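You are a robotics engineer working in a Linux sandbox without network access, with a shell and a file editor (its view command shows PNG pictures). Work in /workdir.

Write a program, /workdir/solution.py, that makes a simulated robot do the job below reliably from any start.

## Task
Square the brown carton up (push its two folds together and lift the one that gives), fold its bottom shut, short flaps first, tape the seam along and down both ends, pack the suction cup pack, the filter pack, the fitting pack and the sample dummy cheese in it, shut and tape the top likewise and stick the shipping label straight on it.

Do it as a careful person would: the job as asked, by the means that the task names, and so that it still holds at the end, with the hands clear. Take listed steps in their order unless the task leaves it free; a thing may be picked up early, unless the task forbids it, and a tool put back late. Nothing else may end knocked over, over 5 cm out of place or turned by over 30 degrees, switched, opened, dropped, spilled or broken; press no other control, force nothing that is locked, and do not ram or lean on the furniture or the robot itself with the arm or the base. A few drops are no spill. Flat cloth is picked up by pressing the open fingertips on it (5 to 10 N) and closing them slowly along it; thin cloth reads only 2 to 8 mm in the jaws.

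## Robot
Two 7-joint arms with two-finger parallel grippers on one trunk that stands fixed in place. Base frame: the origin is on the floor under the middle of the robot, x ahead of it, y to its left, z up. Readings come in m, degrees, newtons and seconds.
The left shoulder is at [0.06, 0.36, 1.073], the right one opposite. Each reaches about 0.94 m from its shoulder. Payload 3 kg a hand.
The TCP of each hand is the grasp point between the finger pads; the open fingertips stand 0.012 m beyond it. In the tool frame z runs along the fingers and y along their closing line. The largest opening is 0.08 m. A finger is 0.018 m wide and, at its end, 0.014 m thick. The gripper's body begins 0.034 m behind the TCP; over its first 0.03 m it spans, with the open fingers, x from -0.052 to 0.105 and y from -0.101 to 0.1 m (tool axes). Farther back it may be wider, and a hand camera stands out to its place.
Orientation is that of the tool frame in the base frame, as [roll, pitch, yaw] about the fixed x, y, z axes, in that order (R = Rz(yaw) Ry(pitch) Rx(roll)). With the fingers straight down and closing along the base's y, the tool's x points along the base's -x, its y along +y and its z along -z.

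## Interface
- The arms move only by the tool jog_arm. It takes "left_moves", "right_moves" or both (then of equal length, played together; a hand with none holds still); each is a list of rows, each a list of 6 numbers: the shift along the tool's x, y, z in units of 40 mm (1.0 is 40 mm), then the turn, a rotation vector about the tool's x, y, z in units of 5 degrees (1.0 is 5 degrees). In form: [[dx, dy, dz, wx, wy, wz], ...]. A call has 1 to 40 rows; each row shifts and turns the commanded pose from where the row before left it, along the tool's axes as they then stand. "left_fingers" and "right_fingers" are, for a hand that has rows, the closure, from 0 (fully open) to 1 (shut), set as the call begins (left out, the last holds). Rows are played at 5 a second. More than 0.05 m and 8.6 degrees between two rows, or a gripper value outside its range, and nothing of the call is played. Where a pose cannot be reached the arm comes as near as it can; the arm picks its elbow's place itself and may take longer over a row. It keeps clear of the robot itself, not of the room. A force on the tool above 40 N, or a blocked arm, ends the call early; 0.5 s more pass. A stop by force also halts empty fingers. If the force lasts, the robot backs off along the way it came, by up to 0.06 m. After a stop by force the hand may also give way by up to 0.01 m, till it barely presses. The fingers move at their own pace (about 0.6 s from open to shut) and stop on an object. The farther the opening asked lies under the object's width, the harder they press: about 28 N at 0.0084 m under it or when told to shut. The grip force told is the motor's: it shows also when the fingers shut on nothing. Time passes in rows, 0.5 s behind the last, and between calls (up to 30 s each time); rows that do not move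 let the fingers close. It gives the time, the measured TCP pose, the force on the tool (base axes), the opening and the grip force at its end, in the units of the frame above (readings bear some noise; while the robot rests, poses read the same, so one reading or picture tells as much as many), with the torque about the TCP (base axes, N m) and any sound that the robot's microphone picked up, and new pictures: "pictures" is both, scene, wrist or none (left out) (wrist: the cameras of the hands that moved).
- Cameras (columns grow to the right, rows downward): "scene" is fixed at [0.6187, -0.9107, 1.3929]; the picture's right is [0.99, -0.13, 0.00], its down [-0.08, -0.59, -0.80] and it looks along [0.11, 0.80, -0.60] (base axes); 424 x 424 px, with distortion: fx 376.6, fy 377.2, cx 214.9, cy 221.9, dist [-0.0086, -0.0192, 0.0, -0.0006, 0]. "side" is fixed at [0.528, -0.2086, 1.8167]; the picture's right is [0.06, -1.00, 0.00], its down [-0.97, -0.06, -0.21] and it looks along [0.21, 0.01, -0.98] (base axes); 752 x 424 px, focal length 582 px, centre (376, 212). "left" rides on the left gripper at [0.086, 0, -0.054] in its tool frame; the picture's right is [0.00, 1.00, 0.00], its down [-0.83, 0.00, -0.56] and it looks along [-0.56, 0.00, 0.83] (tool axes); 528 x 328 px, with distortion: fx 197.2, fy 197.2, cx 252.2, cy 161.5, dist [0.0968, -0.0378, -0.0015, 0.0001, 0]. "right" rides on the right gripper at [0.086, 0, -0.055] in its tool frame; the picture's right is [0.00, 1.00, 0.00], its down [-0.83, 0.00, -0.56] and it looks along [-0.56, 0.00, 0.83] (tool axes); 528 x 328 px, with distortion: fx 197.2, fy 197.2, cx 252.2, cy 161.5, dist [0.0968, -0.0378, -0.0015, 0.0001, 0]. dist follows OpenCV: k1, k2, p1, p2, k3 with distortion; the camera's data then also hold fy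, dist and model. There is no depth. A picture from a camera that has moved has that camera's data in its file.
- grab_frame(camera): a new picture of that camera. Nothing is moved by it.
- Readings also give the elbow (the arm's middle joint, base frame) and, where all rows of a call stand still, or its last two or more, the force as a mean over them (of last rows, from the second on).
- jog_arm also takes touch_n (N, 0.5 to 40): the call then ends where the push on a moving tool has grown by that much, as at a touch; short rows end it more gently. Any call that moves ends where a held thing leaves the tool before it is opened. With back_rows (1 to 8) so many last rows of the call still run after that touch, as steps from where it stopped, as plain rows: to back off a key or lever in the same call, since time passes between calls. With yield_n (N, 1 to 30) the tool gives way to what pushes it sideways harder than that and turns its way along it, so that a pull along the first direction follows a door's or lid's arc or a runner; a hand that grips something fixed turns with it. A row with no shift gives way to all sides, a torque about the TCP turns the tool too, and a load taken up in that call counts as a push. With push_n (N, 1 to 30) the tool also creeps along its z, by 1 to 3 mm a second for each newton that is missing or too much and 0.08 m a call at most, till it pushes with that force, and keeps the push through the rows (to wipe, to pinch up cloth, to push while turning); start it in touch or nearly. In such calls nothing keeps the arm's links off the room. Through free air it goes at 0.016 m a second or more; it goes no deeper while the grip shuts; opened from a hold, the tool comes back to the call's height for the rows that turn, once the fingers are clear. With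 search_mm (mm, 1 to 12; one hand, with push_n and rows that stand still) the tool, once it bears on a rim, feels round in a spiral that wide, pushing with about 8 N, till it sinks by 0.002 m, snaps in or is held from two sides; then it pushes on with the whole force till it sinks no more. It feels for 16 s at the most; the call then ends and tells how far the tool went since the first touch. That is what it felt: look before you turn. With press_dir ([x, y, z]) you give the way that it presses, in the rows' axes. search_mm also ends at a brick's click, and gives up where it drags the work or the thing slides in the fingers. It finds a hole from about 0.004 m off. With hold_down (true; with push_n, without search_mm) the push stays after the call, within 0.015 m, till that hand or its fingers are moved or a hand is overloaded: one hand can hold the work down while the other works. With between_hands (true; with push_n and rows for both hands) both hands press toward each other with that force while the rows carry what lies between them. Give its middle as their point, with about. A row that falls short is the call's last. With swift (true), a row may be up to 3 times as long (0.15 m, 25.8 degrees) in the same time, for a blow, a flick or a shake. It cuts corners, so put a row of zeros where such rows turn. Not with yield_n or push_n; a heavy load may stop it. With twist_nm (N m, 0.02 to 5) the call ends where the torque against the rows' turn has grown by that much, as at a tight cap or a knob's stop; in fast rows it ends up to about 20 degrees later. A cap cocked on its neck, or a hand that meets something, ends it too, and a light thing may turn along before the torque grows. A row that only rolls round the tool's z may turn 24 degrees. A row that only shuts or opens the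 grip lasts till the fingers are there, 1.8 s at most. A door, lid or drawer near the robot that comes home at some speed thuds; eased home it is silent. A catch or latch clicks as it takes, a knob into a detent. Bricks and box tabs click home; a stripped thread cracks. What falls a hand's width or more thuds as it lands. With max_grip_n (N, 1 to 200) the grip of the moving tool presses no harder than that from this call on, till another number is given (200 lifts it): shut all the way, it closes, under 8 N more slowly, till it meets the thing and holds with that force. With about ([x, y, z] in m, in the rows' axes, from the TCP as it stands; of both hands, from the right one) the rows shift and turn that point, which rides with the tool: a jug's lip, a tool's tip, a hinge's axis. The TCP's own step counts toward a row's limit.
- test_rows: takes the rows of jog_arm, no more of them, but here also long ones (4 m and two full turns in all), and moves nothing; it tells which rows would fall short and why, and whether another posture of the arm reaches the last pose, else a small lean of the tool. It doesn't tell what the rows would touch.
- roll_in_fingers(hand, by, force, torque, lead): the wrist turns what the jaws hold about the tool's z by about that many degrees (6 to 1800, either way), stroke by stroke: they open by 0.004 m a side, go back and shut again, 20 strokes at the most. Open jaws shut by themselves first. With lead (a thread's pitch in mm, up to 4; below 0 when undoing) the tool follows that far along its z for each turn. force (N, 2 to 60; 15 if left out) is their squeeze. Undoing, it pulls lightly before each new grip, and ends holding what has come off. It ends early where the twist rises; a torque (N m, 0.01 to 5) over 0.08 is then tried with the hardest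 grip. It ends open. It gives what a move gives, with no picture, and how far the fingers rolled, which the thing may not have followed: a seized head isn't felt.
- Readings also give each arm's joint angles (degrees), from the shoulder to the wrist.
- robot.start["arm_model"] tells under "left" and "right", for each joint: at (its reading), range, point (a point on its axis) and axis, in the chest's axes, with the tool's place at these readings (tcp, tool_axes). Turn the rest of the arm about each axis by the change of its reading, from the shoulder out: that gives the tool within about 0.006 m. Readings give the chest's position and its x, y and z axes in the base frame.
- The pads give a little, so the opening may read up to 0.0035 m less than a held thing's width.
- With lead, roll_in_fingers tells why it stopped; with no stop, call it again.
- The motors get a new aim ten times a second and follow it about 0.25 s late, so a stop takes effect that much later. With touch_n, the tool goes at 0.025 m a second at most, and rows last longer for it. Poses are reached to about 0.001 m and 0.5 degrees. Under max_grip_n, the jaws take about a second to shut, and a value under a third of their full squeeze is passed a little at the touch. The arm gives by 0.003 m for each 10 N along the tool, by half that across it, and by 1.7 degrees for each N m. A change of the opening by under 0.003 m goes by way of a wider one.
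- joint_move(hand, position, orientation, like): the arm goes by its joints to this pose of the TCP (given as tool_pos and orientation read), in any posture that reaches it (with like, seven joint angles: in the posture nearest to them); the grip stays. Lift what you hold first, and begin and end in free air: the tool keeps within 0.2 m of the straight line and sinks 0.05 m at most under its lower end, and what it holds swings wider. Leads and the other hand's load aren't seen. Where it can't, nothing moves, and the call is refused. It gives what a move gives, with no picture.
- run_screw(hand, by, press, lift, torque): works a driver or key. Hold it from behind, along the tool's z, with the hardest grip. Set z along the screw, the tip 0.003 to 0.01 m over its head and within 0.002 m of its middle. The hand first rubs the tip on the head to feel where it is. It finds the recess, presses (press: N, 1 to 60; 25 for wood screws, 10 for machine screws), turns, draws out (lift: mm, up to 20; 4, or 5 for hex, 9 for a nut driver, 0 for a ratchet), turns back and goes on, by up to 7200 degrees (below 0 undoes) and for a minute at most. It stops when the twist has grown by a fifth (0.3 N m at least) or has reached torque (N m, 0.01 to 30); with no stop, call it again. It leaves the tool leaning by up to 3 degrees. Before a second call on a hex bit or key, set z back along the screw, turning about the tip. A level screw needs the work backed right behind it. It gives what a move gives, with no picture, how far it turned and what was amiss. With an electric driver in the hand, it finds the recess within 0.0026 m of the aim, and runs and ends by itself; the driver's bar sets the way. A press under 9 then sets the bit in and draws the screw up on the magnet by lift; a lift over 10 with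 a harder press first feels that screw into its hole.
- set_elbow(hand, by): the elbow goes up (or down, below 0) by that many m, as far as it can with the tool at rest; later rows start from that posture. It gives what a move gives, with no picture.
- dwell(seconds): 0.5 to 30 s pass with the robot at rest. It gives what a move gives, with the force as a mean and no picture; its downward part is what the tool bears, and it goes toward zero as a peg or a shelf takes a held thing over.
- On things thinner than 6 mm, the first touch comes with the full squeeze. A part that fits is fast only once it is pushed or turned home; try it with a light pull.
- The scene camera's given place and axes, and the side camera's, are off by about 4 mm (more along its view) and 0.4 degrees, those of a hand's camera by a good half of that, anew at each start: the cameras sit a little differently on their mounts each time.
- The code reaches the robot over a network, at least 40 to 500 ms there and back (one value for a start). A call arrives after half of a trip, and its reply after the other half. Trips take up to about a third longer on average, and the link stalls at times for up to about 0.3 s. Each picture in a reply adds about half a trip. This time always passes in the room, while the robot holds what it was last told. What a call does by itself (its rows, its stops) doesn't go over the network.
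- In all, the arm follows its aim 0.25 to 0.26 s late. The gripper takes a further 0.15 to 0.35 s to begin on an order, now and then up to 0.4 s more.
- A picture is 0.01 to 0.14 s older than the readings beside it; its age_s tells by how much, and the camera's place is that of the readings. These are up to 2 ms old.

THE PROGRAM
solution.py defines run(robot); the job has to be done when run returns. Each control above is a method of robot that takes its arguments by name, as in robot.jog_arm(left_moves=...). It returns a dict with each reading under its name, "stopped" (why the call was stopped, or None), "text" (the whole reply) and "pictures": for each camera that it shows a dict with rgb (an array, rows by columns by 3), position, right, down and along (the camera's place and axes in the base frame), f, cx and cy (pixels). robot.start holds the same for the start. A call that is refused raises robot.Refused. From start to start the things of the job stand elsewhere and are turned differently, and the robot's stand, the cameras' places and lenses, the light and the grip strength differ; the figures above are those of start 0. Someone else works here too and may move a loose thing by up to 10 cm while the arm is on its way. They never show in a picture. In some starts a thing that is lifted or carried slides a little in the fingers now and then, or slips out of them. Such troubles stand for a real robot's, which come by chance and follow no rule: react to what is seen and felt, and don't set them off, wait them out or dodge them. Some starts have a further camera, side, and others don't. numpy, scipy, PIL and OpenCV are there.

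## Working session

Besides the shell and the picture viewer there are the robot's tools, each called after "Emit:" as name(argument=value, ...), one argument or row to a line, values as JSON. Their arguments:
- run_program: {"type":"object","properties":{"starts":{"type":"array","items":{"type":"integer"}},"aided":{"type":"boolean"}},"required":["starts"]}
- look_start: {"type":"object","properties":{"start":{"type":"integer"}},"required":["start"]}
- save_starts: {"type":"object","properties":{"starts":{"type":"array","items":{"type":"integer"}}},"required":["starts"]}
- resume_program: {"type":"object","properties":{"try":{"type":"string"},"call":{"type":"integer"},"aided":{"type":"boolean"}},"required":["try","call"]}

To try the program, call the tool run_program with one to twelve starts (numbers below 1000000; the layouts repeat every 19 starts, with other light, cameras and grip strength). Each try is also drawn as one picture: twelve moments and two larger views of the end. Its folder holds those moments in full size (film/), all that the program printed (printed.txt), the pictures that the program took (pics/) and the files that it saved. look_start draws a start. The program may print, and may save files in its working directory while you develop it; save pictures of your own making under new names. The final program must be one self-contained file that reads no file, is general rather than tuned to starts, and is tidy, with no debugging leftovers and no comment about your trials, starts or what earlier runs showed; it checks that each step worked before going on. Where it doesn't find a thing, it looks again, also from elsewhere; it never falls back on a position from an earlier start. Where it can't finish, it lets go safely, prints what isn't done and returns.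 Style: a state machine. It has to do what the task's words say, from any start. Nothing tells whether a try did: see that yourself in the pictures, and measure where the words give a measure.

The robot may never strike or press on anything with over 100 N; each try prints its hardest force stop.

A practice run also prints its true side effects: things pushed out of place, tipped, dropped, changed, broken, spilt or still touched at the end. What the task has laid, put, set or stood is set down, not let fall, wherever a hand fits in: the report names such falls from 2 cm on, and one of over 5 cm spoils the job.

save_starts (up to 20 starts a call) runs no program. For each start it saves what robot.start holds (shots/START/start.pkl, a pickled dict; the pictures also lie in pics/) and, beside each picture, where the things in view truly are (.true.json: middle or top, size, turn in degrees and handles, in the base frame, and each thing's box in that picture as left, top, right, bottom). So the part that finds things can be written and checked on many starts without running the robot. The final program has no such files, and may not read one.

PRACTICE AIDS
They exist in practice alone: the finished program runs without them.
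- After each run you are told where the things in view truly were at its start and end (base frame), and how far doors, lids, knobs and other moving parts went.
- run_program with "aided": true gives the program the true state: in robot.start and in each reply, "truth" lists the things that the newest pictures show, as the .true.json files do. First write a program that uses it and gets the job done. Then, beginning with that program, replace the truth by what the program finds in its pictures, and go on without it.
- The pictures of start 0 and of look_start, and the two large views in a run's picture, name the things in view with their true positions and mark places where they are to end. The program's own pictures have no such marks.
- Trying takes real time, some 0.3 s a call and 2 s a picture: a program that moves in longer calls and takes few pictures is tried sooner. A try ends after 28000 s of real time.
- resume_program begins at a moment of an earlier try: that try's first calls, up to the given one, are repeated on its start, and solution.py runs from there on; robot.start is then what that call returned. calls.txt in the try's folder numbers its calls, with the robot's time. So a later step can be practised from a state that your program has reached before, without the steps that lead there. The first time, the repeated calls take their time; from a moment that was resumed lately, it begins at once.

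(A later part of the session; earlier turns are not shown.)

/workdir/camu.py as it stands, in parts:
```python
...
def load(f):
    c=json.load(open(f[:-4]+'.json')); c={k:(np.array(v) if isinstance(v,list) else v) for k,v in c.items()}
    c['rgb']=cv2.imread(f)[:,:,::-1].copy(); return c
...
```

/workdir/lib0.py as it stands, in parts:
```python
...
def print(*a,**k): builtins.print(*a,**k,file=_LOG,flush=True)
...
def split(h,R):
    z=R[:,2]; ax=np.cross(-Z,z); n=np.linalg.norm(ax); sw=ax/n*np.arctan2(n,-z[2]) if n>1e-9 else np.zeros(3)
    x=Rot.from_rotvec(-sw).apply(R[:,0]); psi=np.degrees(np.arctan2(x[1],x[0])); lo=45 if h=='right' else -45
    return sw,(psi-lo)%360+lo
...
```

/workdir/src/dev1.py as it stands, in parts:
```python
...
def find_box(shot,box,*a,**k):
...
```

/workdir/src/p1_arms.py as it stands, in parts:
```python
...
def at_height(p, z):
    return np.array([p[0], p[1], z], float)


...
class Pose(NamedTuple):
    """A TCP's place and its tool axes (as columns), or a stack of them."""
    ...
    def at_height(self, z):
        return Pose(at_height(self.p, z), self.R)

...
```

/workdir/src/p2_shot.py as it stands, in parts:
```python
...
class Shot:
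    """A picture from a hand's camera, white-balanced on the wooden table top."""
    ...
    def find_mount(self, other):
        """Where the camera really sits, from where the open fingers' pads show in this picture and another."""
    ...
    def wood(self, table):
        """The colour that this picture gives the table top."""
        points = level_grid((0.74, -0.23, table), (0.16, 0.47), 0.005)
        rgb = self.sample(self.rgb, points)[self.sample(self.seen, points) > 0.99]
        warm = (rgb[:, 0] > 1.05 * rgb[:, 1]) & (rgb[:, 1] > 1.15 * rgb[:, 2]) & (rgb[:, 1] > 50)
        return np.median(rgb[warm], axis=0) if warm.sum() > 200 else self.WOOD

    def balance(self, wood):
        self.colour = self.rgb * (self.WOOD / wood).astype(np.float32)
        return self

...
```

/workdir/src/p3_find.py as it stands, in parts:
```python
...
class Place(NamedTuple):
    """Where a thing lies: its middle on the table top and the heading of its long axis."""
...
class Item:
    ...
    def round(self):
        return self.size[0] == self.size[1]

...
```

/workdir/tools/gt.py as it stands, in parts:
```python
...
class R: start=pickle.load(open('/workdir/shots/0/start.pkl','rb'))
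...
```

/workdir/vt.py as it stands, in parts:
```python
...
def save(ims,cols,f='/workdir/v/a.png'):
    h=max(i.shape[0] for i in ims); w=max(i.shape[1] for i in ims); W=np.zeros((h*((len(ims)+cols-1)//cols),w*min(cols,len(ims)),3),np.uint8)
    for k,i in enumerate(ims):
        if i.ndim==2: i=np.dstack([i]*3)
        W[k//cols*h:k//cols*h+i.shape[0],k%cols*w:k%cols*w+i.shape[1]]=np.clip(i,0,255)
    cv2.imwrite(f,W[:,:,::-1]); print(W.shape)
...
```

View /workdir/v/a.png

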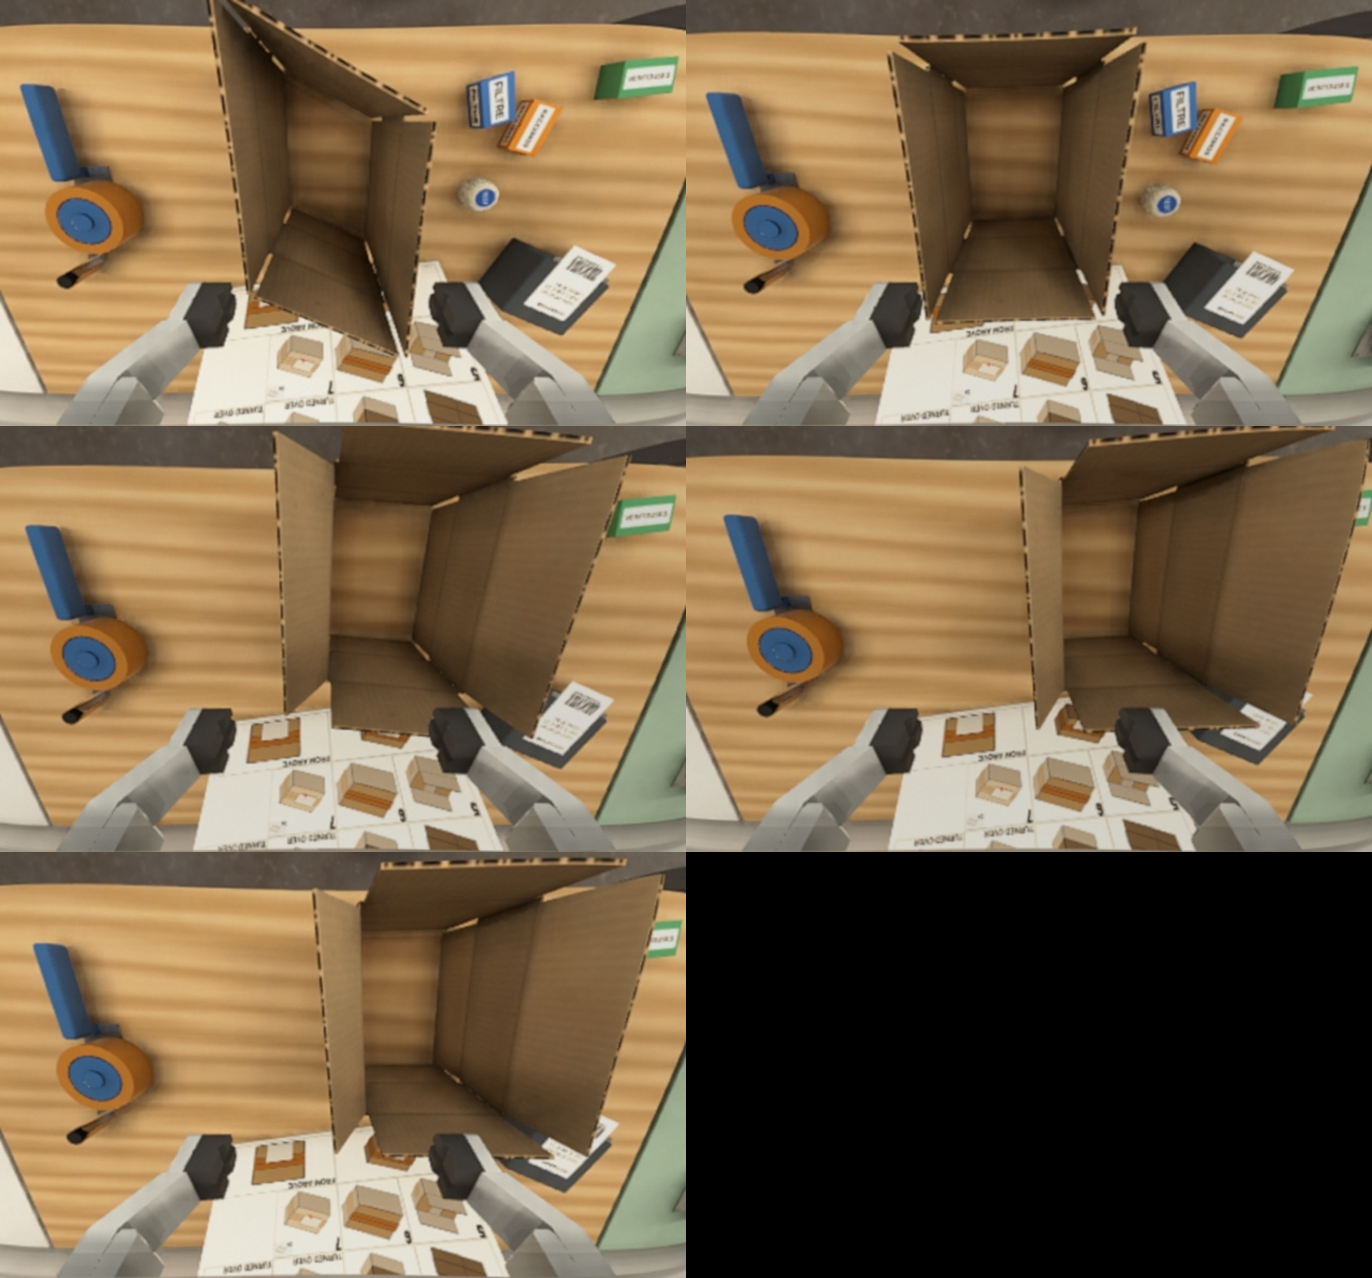

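View /workdir/v/b.png

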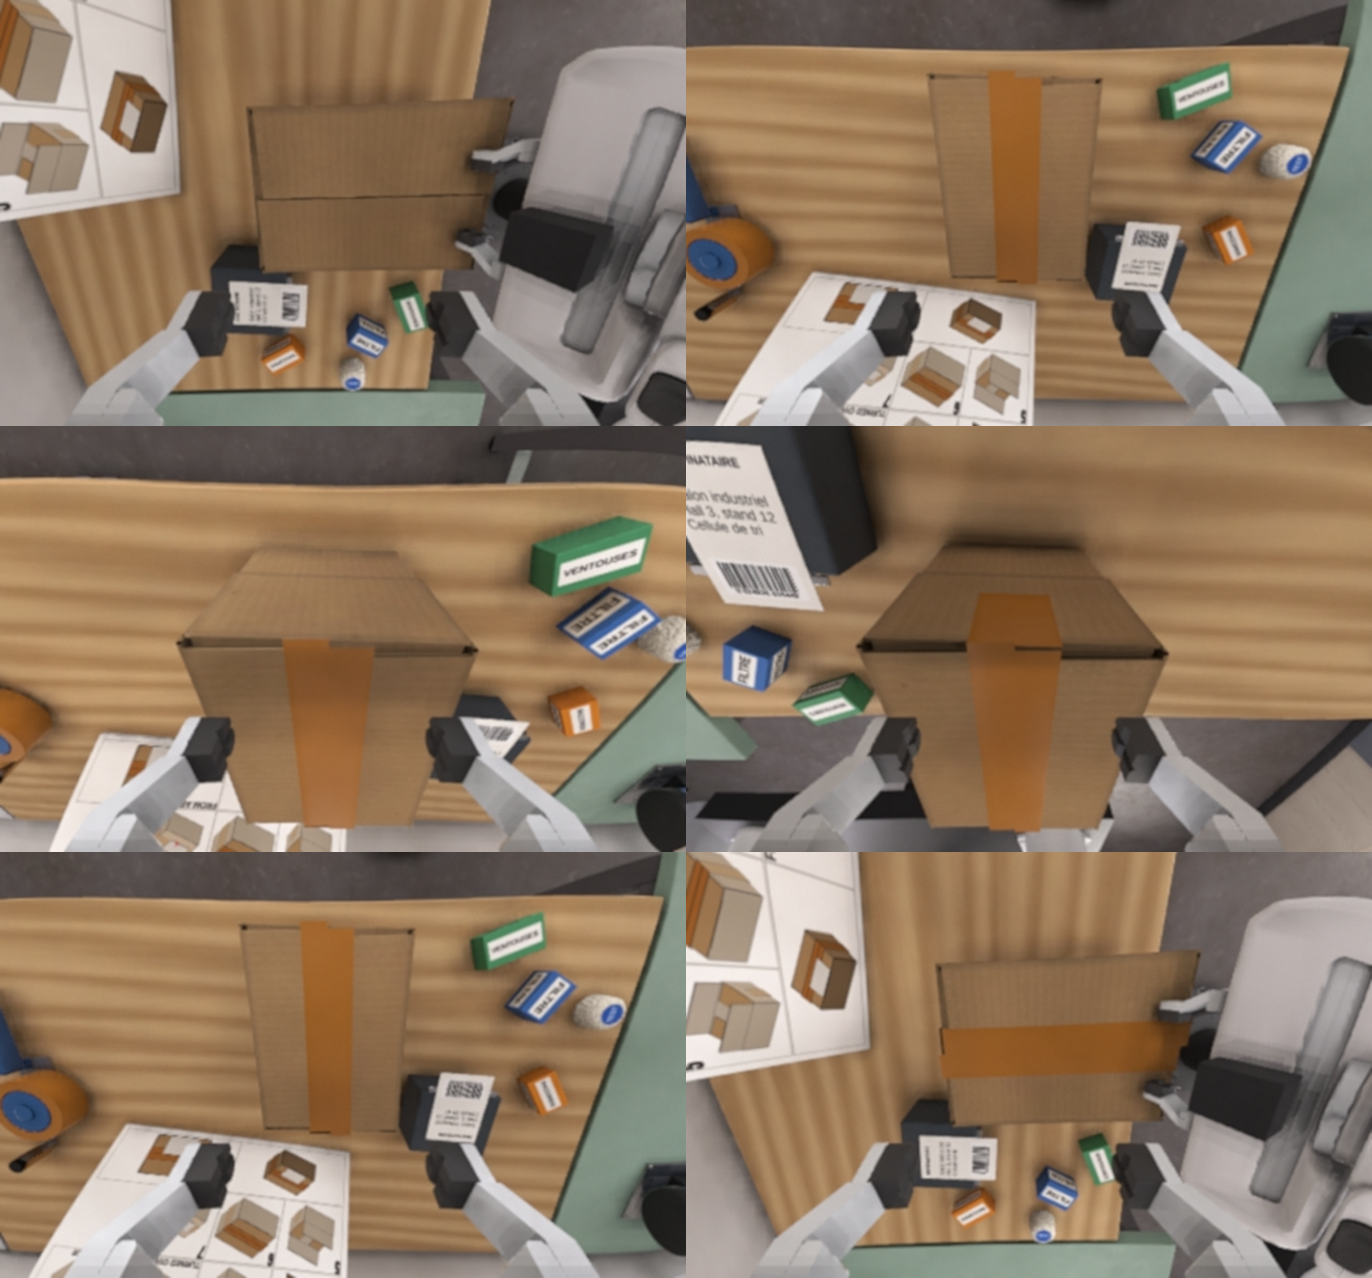

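```bash
cd /workdir && cat /tmp/gt.py; cat runs/082_start216/pics/079_right.json; cat tools/probe.py; cat src/dev0.py src/dev1.py
```

```text
import os,sys
os.chdir('/tmp')
src=''.join(open(f'/workdir/src/{f}.py').read() for f in ('p1_arms','p2_shot','p3_find','p4_box','p5_plan','p6_job','dev0'))
exec(src)
import zlib,glob
d1=open('/workdir/src/dev1.py').read(); exec(d1[d1.index('def dec'):d1.index('def run')])
class R: start=pickle.load(open('/workdir/shots/0/start.pkl','rb'))
def job_at(f):
    n,call,d,aim=pickle.loads(zlib.decompress(open(f,'rb').read())); job=Job(R); job.__dict__.update({k:dec(v,job) for k,v in d.items()}); return job
{"position": [0.6341, -0.2111, 1.1696], "right": [-0.0028, 1.0, 0.0038], "down": [0.9428, 0.0013, 0.3332], "along": [0.3332, 0.0044, -0.9428], "f": 197.2, "cx": 252.2, "cy": 161.5, "fy": 197.2, "dist": [0.0968, -0.0378, -0.0015, 0.0001, 0], "model": "radial", "age_s": 0.025}from PIL import Image
import numpy as np
def run(robot):
    s=robot.start
    for k in ('time','stopped','left_tool_pos','left_orientation','left_contact_force','left_elbow','left_joint angles','right_tool_pos','right_orientation','right_contact_force','right_elbow','right_joint angles','right_grip_width'):
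        print(k, s.get(k))
    ims=[]
    for c in ('scene','side','left'):
        try: im=robot.grab_frame(camera=c)['pictures'][c]['rgb']
        except Exception: continue
        ims.append(np.pad(im,((0,max(0,480-im.shape[0])),(0,0),(0,0)))[:480])
    Image.fromarray(np.hstack(ims).astype(np.uint8)).save('probe.png')

# ======== dev shim
import builtins, pickle, base64, time as _time, traceback
_LOG=open('log.txt','w')
np.set_printoptions(precision=4, suppress=True, linewidth=200)
def log(*a,**k): builtins.print(*a,**k,file=_LOG,flush=True)
def print(*a,**k): builtins.print(*a,**k); log('PRINT',*a,**k)
TRUTH={}
class Spy:
    def __init__(s,r):
        s.r=r; s.start=r.start; s.Refused=r.Refused; s.n=0; s.fresh={}; s.note(r.start); s.pic=0
    def note(s,o):
        t=o.get('truth')
        if t:
            s.fresh={x['name']:x for x in (t['things'] if isinstance(t,dict) else t)}; TRUTH.update(s.fresh)
    def __getattr__(s,name):
        f=getattr(s.r,name)
        def call(**k):
            s.n+=1
            try: o=f(**k)
            except s.r.Refused as e:
                log('#',s.n+BASE,name,'REFUSED',e); raise
            s.note(o)
            if name=='grab_frame':
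                p=dict(o['pictures'][k['camera']]); p['truth']=s.fresh if o.get('truth') else {}
                p['rgb']=cv2.imencode('.png',np.ascontiguousarray(p['rgb']))[1]
                p['caller']=[f.name for f in traceback.extract_stack()[-6:-1]]
                h=k['camera']
                if h in HANDS and getattr(s,'job',None):
                    p['tool']=tuple(s.job.arms.pose(h)); p['extra']={'box':s.job.box and tuple(s.job.box),'state':s.state}
                    if h in s.job.mount: p['mount']=s.job.mount[h]; p['wood']=s.job.wood[h]
                pickle.dump(p,open('shot_%03d_%s.pkl'%(s.n+BASE,k['camera']),'wb'))
                log('#',s.n+BASE,'look',k['camera'],p['caller'][-3:-1]); return o
            if 'time' not in o: return o
            hs=[h for h in HANDS if h+'_moves' in k or k.get('hand')==h] or HANDS
            who=[f for f in traceback.extract_stack()[:-1] if f.name not in ('move','go','grip','press','swing_to','call')][-1]
            out=f"# {s.n+BASE} {who.name}:{who.lineno} t={o['time']:.0f}"
            for h in hs:
                out+=' %s[%.3f %.3f %.3f] F[%.1f %.1f %.1f] w%.4f g%.0f q[%s]'%(h[0].upper(),*o[h+'_tool_pos'],*o[h+'_contact_force'],o[h+'_grip_width'],o[h+'_grasp_force'],' '.join('%.0f'%q for q in o[h+'_joint angles']))
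            for l in o['text'].split('\n'):
                if l.startswith('heard') or 'out of reach' in l: out+=' >>'+l[:200]
            if o['stopped']: out+=' STOP '+('touch' if 'as was asked' in o['stopped'] else o['stopped'][:150])
            log(out); return o
        return call
BASE=0
def angles(arms,cam='scene'):
    arms.robot.fresh={}; arms.robot.grab_frame(camera=cam); new=arms.robot.fresh; c=new.get('brown carton',{})
    log('    truth',c.get('centre'),c.get('yaw'),c.get('tilt'),*sorted(''.join(w[0] for w in k.split()[2:4])+'='+str(round(v['now'])) for k,v in new.items() if 'now' in v))

# ======== dev harness
import zlib
_orig_find=Pattern.find
def _logged_find(self,shots,centre,half,yaws=None):
    r=_orig_find(self,shots,centre,half,yaws)
    name={id(i.pattern):i.name for i in ITEMS}.get(id(self)) or {id(FLAT_CARTON):'brown carton',id(LABEL):'shipping label',id(STUCK_LABEL):'shipping label',id(LABEL_END):'label end'}.get(id(self))
    if name:
        t=TRUTH.get(name)
        if r is None: log('    find',name,'NONE')
        elif t:
            c=np.array(t['centre'])+(.075*heading(t['yaw']) if name=='brown carton' else 0)
            log('    find %s at %.3f %.3f yaw %.0f score %.2f err %.1f %.1f mm %.1f deg'%(name,*r.p[:2],r.yaw,r.score,*(1e3*(r.p-c)[:2]),wrap(r.yaw-t['yaw'],90)))
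        else: log('    find %s at %.3f %.3f yaw %.0f score %.2f'%(name,*r.p[:2],r.yaw,r.score))
    return r
Pattern.find=_logged_find
def _wrap_tumbled(c):
    f=c.find_tumbled
    def g(self,*a):
        r=f(self,*a); t=TRUTH.get(self.name,{}); log('    tumbled',self.name,r and (r[0].p,round(r[0].yaw),round(r[0].score,2),r[1]),'| true',t.get('centre'),t.get('yaw'),t.get('tilt')); return r
    c.find_tumbled=g
_wrap_tumbled(Pack); _wrap_tumbled(Cheese)
_orig_gun=find_gun
def find_gun(shots,centre,half):
    r=_orig_gun(shots,centre,half); t=TRUTH.get('blue tape gun')
    log('    find gun',r and (r.p,round(r.yaw,1),round(r.score,2)),t and (t.get('handles'),t['yaw'])); return r
_orig_fallen=GunModel.find
def _fallen(m,*a):
    r=_orig_fallen(m,*a); t=TRUTH.get('blue tape gun')
    log('    fallen gun',r and ('roll',r.p.round(3),'handle',(r.p+r.R@m.HANDLE).round(3),round(azimuth(r.R[:,0])),round(r.R[2,2])),t and (t.get('handles'),t['yaw'],t['tilt'])); return r
GunModel.find=_fallen
_orig_roller=find_roller
def find_roller(*a):
    r=_orig_roller(*a); t=SPY[0].fresh.get('blue tape gun'); log('    roller',r,'tilt',SPY[0].job.gun_tilt,t and t.get('tilt')); return r
def true_box(T,rim):
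    f,b=T['brown carton'],T['brown carton back wall']; F,B=np.array(f['centre']),np.array(b['centre'])
    yaw=wrap(f['yaw'],180); d=(B-F)*np.sign(B[1]-F[1]); c=(F+B)/2
    if 'brown carton left wall' in T: skew=(T['brown carton left wall']['now']-90)*(1 if rim>.88 else -1)
    else: skew=azimuth(d)-90-yaw
    return Place(at_height(c,rim),float(yaw+0)),float(skew)
def flapstr(new):
    c=new.get('brown carton',{})
    return ' '.join([str(c.get('centre')),'yaw',str(c.get('yaw')),'tilt',str(c.get('tilt'))]+sorted(''.join(w[0] for w in k.split()[2:4])+'='+str(round(v['now'])) for k,v in new.items() if 'now' in v))
_real_box=globals().get('find_box')
SPY=[None]
def find_box(shot,box,*a,**k):
    spy=SPY[0]; T=dict(spy.fresh)
    if AIDED_BOX and not('brown carton' in T and 'brown carton back wall' in T):
        spy.grab_frame(camera='scene'); T.update(spy.fresh)
    ok='brown carton' in T and 'brown carton back wall' in T
    t=true_box(T,box.p[2]) if ok else None
    if ok: log('    truebox %s yaw %.1f skew %.1f |'%(t[0].p,t[0].yaw,t[1]),flapstr(T))
    if AIDED_BOX: return t
    r=_real_box(shot,box,*a,**k); log('    box %s yaw %.1f skew %.1f score %.2f'%(r[0].p,r[0].yaw,r[1],r[0].score),*a[1:]); return r
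DEBUG_ANGLES=True
_cover=tape_contrast
def tape_contrast(*a):
    r=_cover(*a); log('    tape cover',np.round(r if len(r)>2 else _cover(*a[:2],a[2]+[(a[2][0][0],-.046)]),2)); return r
_place=Job.roller_place
def _logged_place(self):
    r=_place(self); log('    rollerplace %.4f %.4f'%r); return r
Job.roller_place=_logged_place
_wait=Arms.wait
def _logged_wait(self,seconds):
    _wait(self,seconds)
    if TRUTH and DEBUG_ANGLES: angles(self)
Arms.wait=_logged_wait
def enc(x):
    if isinstance(x,Item): return ('#item',ITEMS.index(x))
    if isinstance(x,tuple) and hasattr(x,'_fields'): return ('#nt',type(x).__name__,[enc(v) for v in x])
    if isinstance(x,Site): return ('#site',{k:enc(v) for k,v in x.__dict__.items() if k not in('arms','grid')})
    if isinstance(x,Counter): return ('#cnt',dict(x))
    if isinstance(x,dict): return ('#dict',[(enc(k),enc(v)) for k,v in x.items()])
    if isinstance(x,list): return [enc(v) for v in x]
    if isinstance(x,np.ndarray) and x.size>1000: return x.astype(np.float16)
    return x
def dec(x,job):
    if isinstance(x,tuple) and x and isinstance(x[0],str) and x[0].startswith('#'):
        if x[0]=='#item': return ITEMS[x[1]]
        if x[0]=='#nt': return globals()[x[1]](*[dec(v,job) for v in x[2]])
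        if x[0]=='#cnt': return Counter(x[1])
        if x[0]=='#dict': return {dec(k,job):dec(v,job) for k,v in x[1]}
        s=Site.__new__(Site); s.__dict__={k:dec(v,job) for k,v in x[1].items()}; s.arms=job.arms; s.__dict__.setdefault('blocked',[]); s.grid=level_grid((*s.MIDDLE,s.table),s.HALF,s.PITCH); return s
    if isinstance(x,list): return [dec(v,job) for v in x]
    if isinstance(x,np.ndarray) and x.dtype==np.float16: return x.astype(np.float32)
    return x
def run(robot):
    global BASE
    spy=SPY[0]=Spy(robot); names=[n for n in STATES]
    def wrapstate(n):
        f=getattr(Job,n)
        def g(self):
            call=spy.n+BASE
            key=n+('_top' if self.upright else '')
            spy.job=self; spy.state=key
            log('STATE',key,'call',call,'t=%.0f'%self.arms.reply['time'],_time.strftime('%H:%M:%S',_time.gmtime()),'LF %.1f'%self.arms.force('left')[2])
            d={k:enc(v) for k,v in self.__dict__.items() if k not in('robot','arms','survey')}
            open('state_%03d_%s.pkl'%(call,key),'wb').write(zlib.compress(pickle.dumps((n,call,d,enc(self.arms.aim)))))
            if key in STOP: return None
            try: return f(self)
            except (Setback,spy.Refused): raise
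            except Exception: log('BUG',traceback.format_exc()); raise
        g.__name__=n; setattr(Job,n,g)
    for n in names: wrapstate(n)
    if RESUME:
        n,BASE,d,aim=pickle.loads(zlib.decompress(base64.b64decode(RESUME)))
        job=Job.__new__(Job); job.robot=spy
        if 'chest position' not in spy.start: spy.start['chest position']=[0,0,1.073]
        fresh=Job(spy); job.__dict__.update(fresh.__dict__); job.__dict__.update({k:dec(v,job) for k,v in d.items()}); job.arms.aim=dec(aim,job)
        job.survey=getattr(job,FIRST or n)
    else: job=Job(spy)
    try: job.run()
    except Exception: log(traceback.format_exc()); raise
    log('END t=%.0f calls %d'%(job.arms.reply['time'],spy.n+BASE))
```

```bash
cd /workdir && cat src/p1_arms.py
```

```text
"""Squares up a flat carton, shuts and tapes its bottom, packs it, shuts and tapes its top and labels it.

The job is a state machine (class Job). Lengths are in metres, angles in degrees, forces in newtons,
and all places are in the base frame.
"""
import re
from collections import Counter
from copy import copy
from functools import partial
from itertools import product
from typing import NamedTuple

import cv2
import numpy as np
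from scipy.optimize import least_squares
from scipy.spatial.transform import Rotation

X, Y, Z = np.eye(3)
HANDS = ("left", "right")
SIDE = {"left": 1, "right": -1}
OTHER = {"left": "right", "right": "left"}
OPENING = 0.08
TIP = 0.012
LIFT = 0.06


class Setback(Exception):
    """A step did not work out."""


# ---------------------------------------------------------------- geometry

def sin(angle):
    return np.sin(np.radians(angle))


def cos(angle):
    return np.cos(np.radians(angle))


def norm(v):
    return float(np.linalg.norm(v))


def unit(v):
    return np.asarray(v, float) / norm(v)


def rot(axis, angle):
    return Rotation.from_rotvec(unit(axis) * np.radians(angle)).as_matrix()


def heading(angle):
    return np.array([cos(angle), sin(angle), 0.0])


def azimuth(v):
    return np.degrees(np.arctan2(v[..., 1], v[..., 0]))


def wrap(angle, period=360.0):
    return (angle + period / 2) % period - period / 2


def at_height(p, z):
    return np.array([p[0], p[1], z], float)


def frame(z, x_hint):
    """Tool axes with the fingers along z and the camera's side (x) as near to x_hint as can be."""
    z = unit(z)
    x = unit(x_hint - z * (x_hint @ z))
    return np.column_stack([x, np.cross(z, x), z])


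class Pose(NamedTuple):
    """A TCP's place and its tool axes (as columns), or a stack of them."""
    p: np.ndarray
    R: np.ndarray

    def shifted(self, d):
        return Pose(self.p + d, self.R)

    def up(self, h):
        return self.shifted(h * Z)

    def at_height(self, z):
        return Pose(at_height(self.p, z), self.R)

    def turned(self, R, about):
        return Pose(about + R @ (self.p - about), R @ self.R)

    @property
    def tip(self):
        return self.p + TIP * self.R[:, 2]


def stack(poses):
    return Pose(np.array([pose.p for pose in poses]), np.array([pose.R for pose in poses]))


def pointing(tip, way, dip):
    """Fingertips at tip, pointing along the level direction way and dipped, the camera behind or below."""
    z = way * cos(dip) - Z * sin(dip)
    return Pose(tip - TIP * z, frame(z, -way * sin(dip) - Z * cos(dip)))


# ---------------------------------------------------------------- arms

class Arms:
    """Moves the two arms along lists of poses and keeps their newest readings."""

    STRETCH, WRIST_OFFSET, HAND_LENGTH = 0.712, 0.088, 0.21
    ROLL_RANGE = (-209.0, 119.0)

    def __init__(self, robot):
        self.robot = robot
        self.reply = robot.start
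        self.heard = []
        chest = np.array(robot.start["chest position"])
        self.shoulder = {h: chest + np.array([0.06, 0.36 * SIDE[h], 0.0]) for h in HANDS}
        self.aim = {h: self.pose(h) for h in HANDS}

    def pose(self, hand):
        R = Rotation.from_euler("xyz", self.reply[hand + "_orientation"], degrees=True).as_matrix()
        return Pose(np.array(self.reply[hand + "_tool_pos"], float), R)

    def force(self, hand):
        return np.array(self.reply[hand + "_contact_force"], float)

    def width(self, hand):
        return self.reply[hand + "_grip_width"]

    def joints(self, hand):
        return np.array(self.reply[hand + "_joint angles"], float)

    def slack(self, hand, pose):
        """How much farther the arm could stretch in this pose."""
        z = pose.R[..., 2]
        d = pose.p - self.HAND_LENGTH * z - self.shoulder[hand]
        along = np.sum(d * z, axis=-1)
        return self.STRETCH - np.hypot(np.sqrt(np.sum(d * d, axis=-1) - along ** 2) - self.WRIST_OFFSET, along)

    def forearm(self, hand, poses):
        """Points from the wrist toward the shoulder, above which the forearm lies."""
        wrists = poses.p - self.HAND_LENGTH * poses.R[..., 2]
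        return np.linspace(wrists, 0.6 * wrists + 0.4 * self.shoulder[hand], 6)

    def within_reach(self, hand, pose):
        """The pose, drawn in toward the shoulder if the arm would fall short of it."""
        while self.slack(hand, pose) < 0.006:
            pose = pose.shifted(0.003 * unit(self.shoulder[hand] + 0.2 * pose.R[:, 2] - pose.p))
        return pose

    def _roll(self, hand, pose):
        """About the angle that the arm's last joint takes."""
        x, z = pose.R[..., 0], pose.R[..., 2]
        spin = azimuth(x + z * x[..., 2:] / (1 - z[..., 2:]))
        middle = np.mean(self.ROLL_RANGE)
        return middle + wrap(SIDE[hand] * (spin - 180 - azimuth(pose.p - self.shoulder[hand])) - middle)

    def roll_margin(self, hand, pose):
        roll = self._roll(hand, pose)
        return np.minimum(roll - self.ROLL_RANGE[0], self.ROLL_RANGE[1] - roll)

    @staticmethod
    def _lean(pose):
        """The rotation vector that takes fingers from straight down to this pose's direction."""
        axis = np.cross(-Z, pose.R[:, 2])
        return unit(axis) * np.arctan2(norm(axis), -pose.R[2, 2]) if norm(axis) > 1e-9 else np.zeros(3)

    def between(self, hand, a, b, f):
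        """A pose part of the way from a to b, turning the way round that the wrist allows."""
        p = a.p + (b.p - a.p) * f
        turn = Rotation.from_matrix(a.R.T @ b.R)
        if turn.magnitude() < 0.6:
            return Pose(p, a.R @ Rotation.from_rotvec(turn.as_rotvec() * f).as_matrix())
        roll = (1 - f) * self._roll(hand, a) + f * self._roll(hand, b)
        spin = SIDE[hand] * roll + 180 + azimuth(p - self.shoulder[hand])
        lean = Rotation.from_rotvec((1 - f) * self._lean(a) + f * self._lean(b)).as_matrix()
        return Pose(p, lean @ frame(-Z, heading(spin)))

    def _rows_needed(self, hand, a, b, step, turn):
        axes = [self.between(hand, a, b, f).R for f in np.linspace(0, 1, 9)]
        angle = 8 * max(np.degrees(Rotation.from_matrix(r.T @ s).magnitude()) for r, s in zip(axes, axes[1:]))
        return max(1, int(np.ceil(max(norm(b.p - a.p) / step, angle / turn) - 0.02)))

    @staticmethod
    def _rows(start, poses):
        rows = []
        for a, b in zip([start] + poses, poses):
            turn = np.degrees(Rotation.from_matrix(a.R.T @ b.R).as_rotvec())
            rows.append([float(v) for v in (*(a.R.T @ (b.p - a.p) / 0.04), *(turn / 5))])
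        return rows

    def _take(self, reply):
        self.reply = reply
        for line in reply["text"].splitlines():
            if line.startswith("heard:"):
                self.heard += [sound.strip() for sound in line[6:].split(",")]

    def move(self, left=None, right=None, step=0.035, turn=7.5, lf=None, rf=None, spare=3, **options):
        """Moves through the given poses, both hands in step. True if a touch that was asked for ended it."""
        ways = {h: [w] if isinstance(w, Pose) else list(w) for h, w in zip(HANDS, (left, right)) if w is not None}
        paths = {h: [self.aim[h]] for h in ways}
        for i in range(max(len(w) for w in ways.values())):
            legs = {h: (paths[h][-1], w[min(i, len(w) - 1)]) for h, w in ways.items()}
            count = max(self._rows_needed(h, *leg, step, turn) for h, leg in legs.items())
            for h, leg in legs.items():
                paths[h] += [self.between(h, *leg, j / count) for j in range(1, count + 1)]
        for hand, closure in zip(HANDS, (lf, rf)):
            if closure is not None:
                options[hand + "_fingers"] = float(closure)
        for first in range(1, len(next(iter(paths.values()))), 40):
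            part = {h: path[first:first + 40] for h, path in paths.items()}
            rows = {h + "_moves": self._rows(self.aim[h], poses) for h, poses in part.items()}
            self._take(self.robot.jog_arm(**rows, **options))
            stopped, short = self.reply["stopped"], "out of reach" in self.reply["text"]
            for h, poses in part.items():
                adrift = stopped or short or "push_n" in options or norm(self.force(h)) < 2
                self.aim[h] = self.pose(h) if adrift else poses[-1]
            if stopped and "touch_n" in options and "as was asked" in stopped:
                return True
            if stopped:
                raise Setback(stopped)
            if short:
                rest = {h: path[first + self._nearly_reached(spare):] for h, path in paths.items()}
                return all(rest.values()) and self.move(**rest, step=step, turn=turn, spare=spare - 1, **options)
        return False

    def _nearly_reached(self, spare):
        """The number of the row that fell short, if it did so by so little that the move can go on."""
        misses = re.findall(r"row (\d+):.*?short by ([\d.]+) m and ([\d.]+) deg", self.reply["text"])
        if not spare or not misses or any(float(shift) > 0.008 or float(turn) > 4 for _, shift, turn in misses):
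            raise Setback("a pose was out of reach")
        return max(int(row) for row, _, _ in misses)

    def go(self, hand, way, closure=None, **options):
        return self.move(**{hand: way, hand[0] + "f": closure}, **options)

    def true_up(self, *hands):
        """Lets the next move start from the measured pose, which takes out what the arm was off by."""
        for hand in hands:
            self.aim[hand] = self.pose(hand)

    def grip(self, hand, closure, **options):
        self.go(hand, [self.aim[hand]] * 4, closure, **options)
        return self.width(hand)

    def press(self, hand, force, rows=8, toward=-Z, to=None, **options):
        """Presses with this force, standing still or moving on to the given poses."""
        way = [float(v) for v in self.aim[hand].R.T @ toward]
        self.go(hand, to or [self.aim[hand]] * rows, push_n=force, press_dir=way, **options)

    def wound(self, hand):
        q = self.joints(hand)
        return q[1] < 0 or abs(q[0]) > 55 or abs(q[2]) > 40 or abs(q[4]) > 100

    def swing_to(self, hand, pose):
        """Goes to a pose by the joints, into the posture with the elbow up and nothing wound."""
        first = -SIDE[hand] * azimuth(pose.p - self.shoulder[hand])
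        like = [float(first), 25.0, 0.0, 95.0, 0.0, 55.0, float(self._roll(hand, pose))]
        orientation = Rotation.from_matrix(pose.R).as_euler("xyz", degrees=True)
        self._take(self.robot.joint_move(hand=hand, position=[float(v) for v in pose.p],
                                         orientation=[float(v) for v in orientation], like=like))
        self.aim[hand] = self.pose(hand)
        if self.reply["stopped"]:
            raise Setback(self.reply["stopped"])

    def wait(self, seconds):
        self._take(self.robot.dwell(seconds=seconds))
```

```bash
cd /workdir && cat > /tmp/ps.py <<'E'
exec(open('/tmp/gt.py').read())
import json
from PIL import Image
P=builtins.print
def pic(d,n):
    p=json.load(open(f'{d}/pics/{n}.json')); p['rgb']=np.array(Image.open(f'{d}/pics/{n}.png').convert('RGB')); return p
def tool_of(p):
    ax=np.array([p[k] for k in ('right','down','along')]); R=ax.T@Shot.AXES
    u,_,v=np.linalg.svd(R); R=u@v
    return Pose(np.array(p['position'])-R@Shot.PLACE,R)
def shot_of(d,n):
    h=n.split('_')[1]; first=pic(d,'005_right' if h=='right' else '006_left'); t=tool_of(first)
    mount=Shot(first,t).find_mount(Shot(pic(d,'000_'+h),t)); wood=Shot(first,t).wood(.74)
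    p=pic(d,n); return Shot(p,tool_of(p),mount).balance(wood)
E
cat > /tmp/x.py <<'E'
exec(open('/tmp/ps.py').read())
d='/workdir/runs/082_start216'
for n,sk in (('064',-27),('079',0),('093',0),('106',0),('119',0)):
    s=shot_of(d,n+'_right'); t=tool_of(pic(d,n+'_right')); box=Place(at_height(t.tip,.912),0.)
    P(n,t.tip)
    for reach in (.03,.11):
        b,k=find_box(s,box,sk,'up',reach); P('   ',reach,b.p,b.yaw,k,round(b.score,3))
d='/workdir/runs/082_start215'
for n,fl in (('133','shut'),('199','taped'),('212','ajar'),('222','shut'),('230','ajar'),('240','shut')):
    s=shot_of(d,n+'_right'); t=tool_of(pic(d,n+'_right')); box=Place(np.array([.688,-.236,.912]),0.)
    P(n,t.tip)
    for reach in (.018,.11):
        b,k=find_box(s,box,-2,fl,reach); P('   ',reach,b.p,b.yaw,k,round(b.score,3))
E
python3 - < /tmp/x.py
```

```text
064 [ 0.7133 -0.2105  1.082 ]
    0.03 [ 0.7201 -0.2097  0.912 ] 0.25 -26.919999999999998 0.635
    0.11 [ 0.7203 -0.2097  0.912 ] 0.0 -26.919999999999998 0.636
079 [ 0.7    -0.2106  1.0834]
    0.03 [ 0.698  -0.2102  0.912 ] 0.0 0.6399999999999995 0.595
    0.11 [ 0.698  -0.2102  0.912 ] 0.0 0.6399999999999995 0.595
093 [ 0.6957 -0.2119  1.0816]
    0.03 [ 0.6957 -0.2129  0.912 ] 11.85 4.0 0.299
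    0.11 [ 0.6951 -0.1769  0.912 ] -2.25 19.2 0.399
106 [ 0.7066 -0.2298  1.0833]
    0.03 [ 0.7026 -0.2244  0.912 ] 3.05 8.4 0.365
    0.11 [ 0.7022 -0.2242  0.912 ] 3.3 7.6 0.366
119 [ 0.7022 -0.2234  1.0838]
    0.03 [ 0.6984 -0.222   0.912 ] 6.85 7.12 0.353
    0.11 [ 0.6962 -0.3034  0.912 ] 4.45 -4.4 0.483
133 [ 0.7291 -0.2483  1.0508]
    0.018 [ 0.6906 -0.2506  0.912 ] 0.8 -2.0 0.559
    0.11 [ 0.6906 -0.251   0.912 ] 0.8 -2.0 0.56
199 [ 0.6896 -0.2515  1.083 ]
    0.018 [ 0.691 -0.25   0.912] 0.55 -2.0 0.472
    0.11 [ 0.691 -0.25   0.912] 0.55 -2.0 0.472
212 [ 0.6905 -0.25    1.0829]
    0.018 [ 0.691  -0.2466  0.912 ] 0.0 -2.0 0.389
    0.11 [ 0.6914 -0.2476  0.912 ] 0.0 -2.0 0.391
222 [ 0.7319 -0.2511  1.0524]
    0.018 [ 0.691  -0.2284  0.912 ] 1.05 -2.0 0.41
    0.11 [ 0.6914 -0.228   0.912 ] 1.05 -2.0 0.411
230 [ 0.6915 -0.2727  1.0818]
    0.018 [ 0.688  -0.2446  0.912 ] 0.8 -2.0 0.427
    0.11 [ 0.688 -0.245  0.912] 0.8 -2.0 0.427
240 [ 0.7273 -0.2421  1.0514]
    0.018 [ 0.6896 -0.223   0.912 ] 0.0 -2.0 0.416
    0.11 [ 0.69   -0.2226  0.912 ] 0.25 -2.0 0.417
```

```bash
cd /workdir && cat > tools/probe.py <<'E'
from PIL import Image
import numpy as np
def run(robot):
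    s=robot.start
    for k in ('time','stopped','left_tool_pos','left_orientation','left_contact_force','left_grip_width','left_elbow','left_joint angles','right_tool_pos','right_orientation','right_contact_force','right_elbow','right_joint angles','right_grip_width'):
        print(k, s.get(k))
    print([l for l in s['text'].splitlines() if not l.startswith(('left_','right_','chest','time'))])
    ims=[]
    for c in ('scene','side','left','right'):
        try: im=robot.grab_frame(camera=c)['pictures'][c]['rgb']
        except Exception: continue
        ims.append(np.pad(im,((0,max(0,480-im.shape[0])),(0,0),(0,0)))[:480])
    Image.fromarray(np.hstack(ims).astype(np.uint8)).save('probe.png')
E
cp tools/probe.py solution.py
```

```text
(no output)
```

Emit:
resume_program(
  try="082_start216",
  call=61,
)

```text
start 216: the program ran to its end; ended at 185 s after 4 calls; force stops 0; side effects: sp carton back bottom is still touched; picture: runs/083_start216/film.png
truly, at the start (base frame, m): brown carton middle [0.704, -0.207, 0.742], turned -58.0 degrees; suction cup pack middle [0.599, 0.212, 0.758], turned 96.0 degrees; brown carton inside top [0.668, -0.229, 0.818], turned -58.0 degrees; filter pack middle [0.658, -0.037, 0.76], turned 18.0 degrees; fitting pack middle [0.664, 0.085, 0.754], turned -16.0 degrees; sample dummy cheese middle [0.765, 0.033, 0.758], turned 11.0 degrees; shipping label middle [0.894, 0.159, 0.815], turned -115.0 degrees; brown carton left bottom flap middle [0.618, -0.225, 0.748], turned to 0.0 degrees (shut 90.0, open 0.0); brown carton front bottom flap middle [0.631, -0.253, 0.742], turned to 0.0 degrees (shut 90.0, open 0.0); brown carton left wall middle [0.688, -0.181, 0.748], turned to 2.0 degrees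 (shut 90.0, open 0.0); brown carton back bottom flap middle [0.711, -0.379, 0.751], turned to 0.0 degrees (shut 90.0, open 0.0); brown carton left top flap middle [0.757, -0.137, 0.748], turned to 0.0 degrees (shut 90.0, open 0.0); brown carton right bottom flap middle [0.73, -0.403, 0.744], turned to -0.0 degrees (shut 90.0, open 0.0); brown carton back wall middle [0.784, -0.333, 0.751], turned to 178.0 degrees (shut 90.0, open 0.0); brown carton front top flap middle [0.777, -0.16, 0.742], turned to 0.0 degrees (shut 90.0, open 0.0)
truly, at the end (base frame, m): brown carton middle [0.697, -0.287, 0.864], turned 0.0 degrees; suction cup pack middle [0.599, 0.212, 0.758], turned 96.0 degrees; filter pack middle [0.626, 0.02, 0.76], turned 16.0 degrees; fitting pack middle [0.664, 0.085, 0.754], turned -16.0 degrees; shipping label middle [0.894, 0.159, 0.815], turned -115.0 degrees; brown carton back bottom flap middle [0.694, -0.133, 0.95], turned to -0.0 degrees (shut 90.0, open 0.0); brown carton front bottom flap middle [0.697, -0.287, 0.95], turned to 0.1 degrees (shut 90.0, open 0.0); brown carton left bottom flap middle [0.588, -0.21, 0.946], turned to -1.5 degrees (shut 90.0, open 0.0); brown carton back wall middle [0.694, -0.133, 0.864], turned to 88.9 degrees (shut 90.0, open 0.0); brown carton right bottom flap middle [0.803, -0.21, 0.946], turned to -1.3 degrees (shut 90.0, open 0.0); brown carton left wall middle [0.589, -0.21, 0.864], turned to 91.1 degrees (shut 90.0, open 0.0); brown carton right wall middle [0.802, -0.21, 0.864], turned to 91.1 degrees (shut 90.0, open 0.0); brown carton back top flap middle [0.694, -0.134, 0.778], turned to 0.9 degrees (shut 90.0, open 0.0); brown carton front top flap middle [0.697, -0.287, 0.778], turned to 0.2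 degrees (shut 90.0, open 0.0); brown carton left top flap middle [0.589, -0.21, 0.782], turned to 0.0 degrees (shut 90.0, open 0.0); leaflet middle [1.021, -0.201, 0.873], turned -81.0 degrees
truly, parts that move: brown carton left bottom flap turns from 90 (shut) to 0 (open) degrees: 0 at the start, -4.9 to 0 on the way, -1.5 at the end; brown carton front bottom flap turns from 90 (shut) to 0 (open) degrees: 0 at the start, -0.4 to 0.6 on the way, 0.1 at the end; brown carton left wall turns from 90 (shut) to 0 (open) degrees: 2 at the start, 2 to 135 on the way, 91.1 at the end; brown carton back bottom flap turns from 90 (shut) to 0 (open) degrees: 0 at the start, -1.6 to 0.7 on the way, -0 at the end; brown carton left top flap turns from 90 (shut) to 0 (open) degrees: 0 at the start, 0 to 0 on the way, 0 at the end; brown carton right bottom flap turns from 90 (shut) to 0 (open) degrees: -0 at the start, -1.3 to -0 on the way, -1.3 at the end; brown carton back wall turns from 90 (shut) to 0 (open) degrees: 178 at the start, 45 to 178 on the way, 88.9 at the end; brown carton front top flap turns from 90 (shut) to 0 (open) degrees: 0 at the start, 0 to 0.3 on the way, 0.2 at the end
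time 184.0
stopped None
left_tool_pos [0.6835, -0.155, 0.9745]
left_orientation [179.8, 30.3, 90.3]
left_contact_force [1.1, -0.5, 0.6]
left_grip_width 0.0481
left_elbow [0.3191, 0.2372, 1.2263]
left_joint angles [18.1, 48.1, 26.1, 72.3, 8.0, 45.2, -61.2]
right_tool_pos [0.6807, -0.2638, 0.9737]
right_orientation [-179.8, 29.7, -90.0]
right_contact_force [-0.5, 0.6, -0.2]
right_elbow [0.2454, -0.3715, 1.3424]
right_joint angles [-8.4, 20.2, 11.6, 108.9, 32.2, 54.3, -107.3]
right_grip_width 0.0482
["left joints allow a turn about the tool's z of: [170.0, -190.0]", "right joints allow a turn about the tool's z of: [230.0, -150.0]"]
```

Emit:
resume_program(
  try="082_start216",
  call=62,
)

```text
start 216: the program ran to its end; ended at 189 s after 4 calls; force stops 0; side effects: sp carton back is still touched; picture: runs/084_start216/film.png
truly, at the start (base frame, m): brown carton middle [0.704, -0.207, 0.742], turned -58.0 degrees; suction cup pack middle [0.599, 0.212, 0.758], turned 96.0 degrees; brown carton inside top [0.668, -0.229, 0.818], turned -58.0 degrees; filter pack middle [0.658, -0.037, 0.76], turned 18.0 degrees; fitting pack middle [0.664, 0.085, 0.754], turned -16.0 degrees; sample dummy cheese middle [0.765, 0.033, 0.758], turned 11.0 degrees; shipping label middle [0.894, 0.159, 0.815], turned -115.0 degrees; brown carton left bottom flap middle [0.618, -0.225, 0.748], turned to 0.0 degrees (shut 90.0, open 0.0); brown carton front bottom flap middle [0.631, -0.253, 0.742], turned to 0.0 degrees (shut 90.0, open 0.0); brown carton left wall middle [0.688, -0.181, 0.748], turned to 2.0 degrees (shut 90.0, open 0.0); brown carton back bottom flap middle [0.711, -0.379, 0.751], turned to 0.0 degrees (shut 90.0, open 0.0);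 brown carton left top flap middle [0.757, -0.137, 0.748], turned to 0.0 degrees (shut 90.0, open 0.0); brown carton right bottom flap middle [0.73, -0.403, 0.744], turned to -0.0 degrees (shut 90.0, open 0.0); brown carton back wall middle [0.784, -0.333, 0.751], turned to 178.0 degrees (shut 90.0, open 0.0); brown carton front top flap middle [0.777, -0.16, 0.742], turned to 0.0 degrees (shut 90.0, open 0.0)
truly, at the end (base frame, m): brown carton middle [0.701, -0.219, 0.896], turned 8.0 degrees; suction cup pack middle [0.599, 0.212, 0.758], turned 96.0 degrees; brown carton inside top [0.69, -0.135, 0.919], turned 8.0 degrees; filter pack middle [0.626, 0.02, 0.76], turned 16.0 degrees; sample dummy cheese middle [0.765, 0.033, 0.758], turned 11.0 degrees; shipping label middle [0.894, 0.159, 0.815], turned -115.0 degrees; brown carton back wall middle [0.689, -0.069, 0.861], turned to 93.1 degrees (shut 90.0, open 0.0); brown carton back bottom flap middle [0.685, -0.041, 0.941], turned to -15.1 degrees (shut 90.0, open 0.0); brown carton left bottom flap middle [0.585, -0.14, 0.959], turned to -1.5 degrees (shut 90.0, open 0.0); brown carton left wall middle [0.589, -0.158, 0.878], turned to 86.9 degrees (shut 90.0, open 0.0); brown carton back top flap middle [0.691, -0.09, 0.777], turned to 1.1 degrees (shut 90.0, open 0.0); brown carton right bottom flap middle [0.799, -0.111, 0.959], turned to -1.3 degrees (shut 90.0, open 0.0); brown carton right wall middle [0.801, -0.13, 0.878], turned to 86.9 degrees (shut 90.0, open 0.0); brown carton front top flap middle [0.704, -0.239, 0.812], turned to -1.1 degrees (shut 90.0, open 0.0); brown carton front bottom flap middle [0.701, -0.217, 0.98], turned to -28.2 degrees (shut 90.0, open 0.0); brown carton left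 top flap middle [0.591, -0.177, 0.798], turned to 0.0 degrees (shut 90.0, open 0.0)
truly, parts that move: brown carton left bottom flap turns from 90 (shut) to 0 (open) degrees: 0 at the start, -1.5 to 0 on the way, -1.5 at the end; brown carton front bottom flap turns from 90 (shut) to 0 (open) degrees: 0 at the start, -28.2 to 0.1 on the way, -28.2 at the end; brown carton left wall turns from 90 (shut) to 0 (open) degrees: 2 at the start, 2 to 91.4 on the way, 86.9 at the end; brown carton back bottom flap turns from 90 (shut) to 0 (open) degrees: 0 at the start, -15.1 to 0 on the way, -15.1 at the end; brown carton left top flap turns from 90 (shut) to 0 (open) degrees: 0 at the start, 0 to 0 on the way, 0 at the end; brown carton right bottom flap turns from 90 (shut) to 0 (open) degrees: -0 at the start, -1.3 to -0 on the way, -1.3 at the end; brown carton back wall turns from 90 (shut) to 0 (open) degrees: 178 at the start, 88.6 to 178 on the way, 93.1 at the end; brown carton front top flap turns from 90 (shut) to 0 (open) degrees: 0 at the start, -1.1 to 0.2 on the way, -1.1 at the end
time 187.8
stopped None
left_tool_pos [0.6827, -0.0771, 0.9065]
left_orientation [-179.8, 5.0, 90.2]
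left_contact_force [1.5, -0.6, -0.1]
left_grip_width 0.0481
left_elbow [0.3151, 0.2222, 1.2213]
left_joint angles [24.6, 48.2, 14.0, 72.1, -7.3, 58.1, -52.3]
right_tool_pos [0.6829, -0.3432, 0.9056]
right_orientation [-180.0, 5.4, -89.5]
right_contact_force [-0.5, 0.4, -0.5]
right_elbow [0.2654, -0.3625, 1.3264]
right_joint angles [-1.6, 24.5, 2.3, 110.7, 6.3, 45.0, -94.5]
right_grip_width 0.0482
["left joints allow a turn about the tool's z of: [170.0, -190.0]", "right joints allow a turn about the tool's z of: [240.0, -150.0]"]
```

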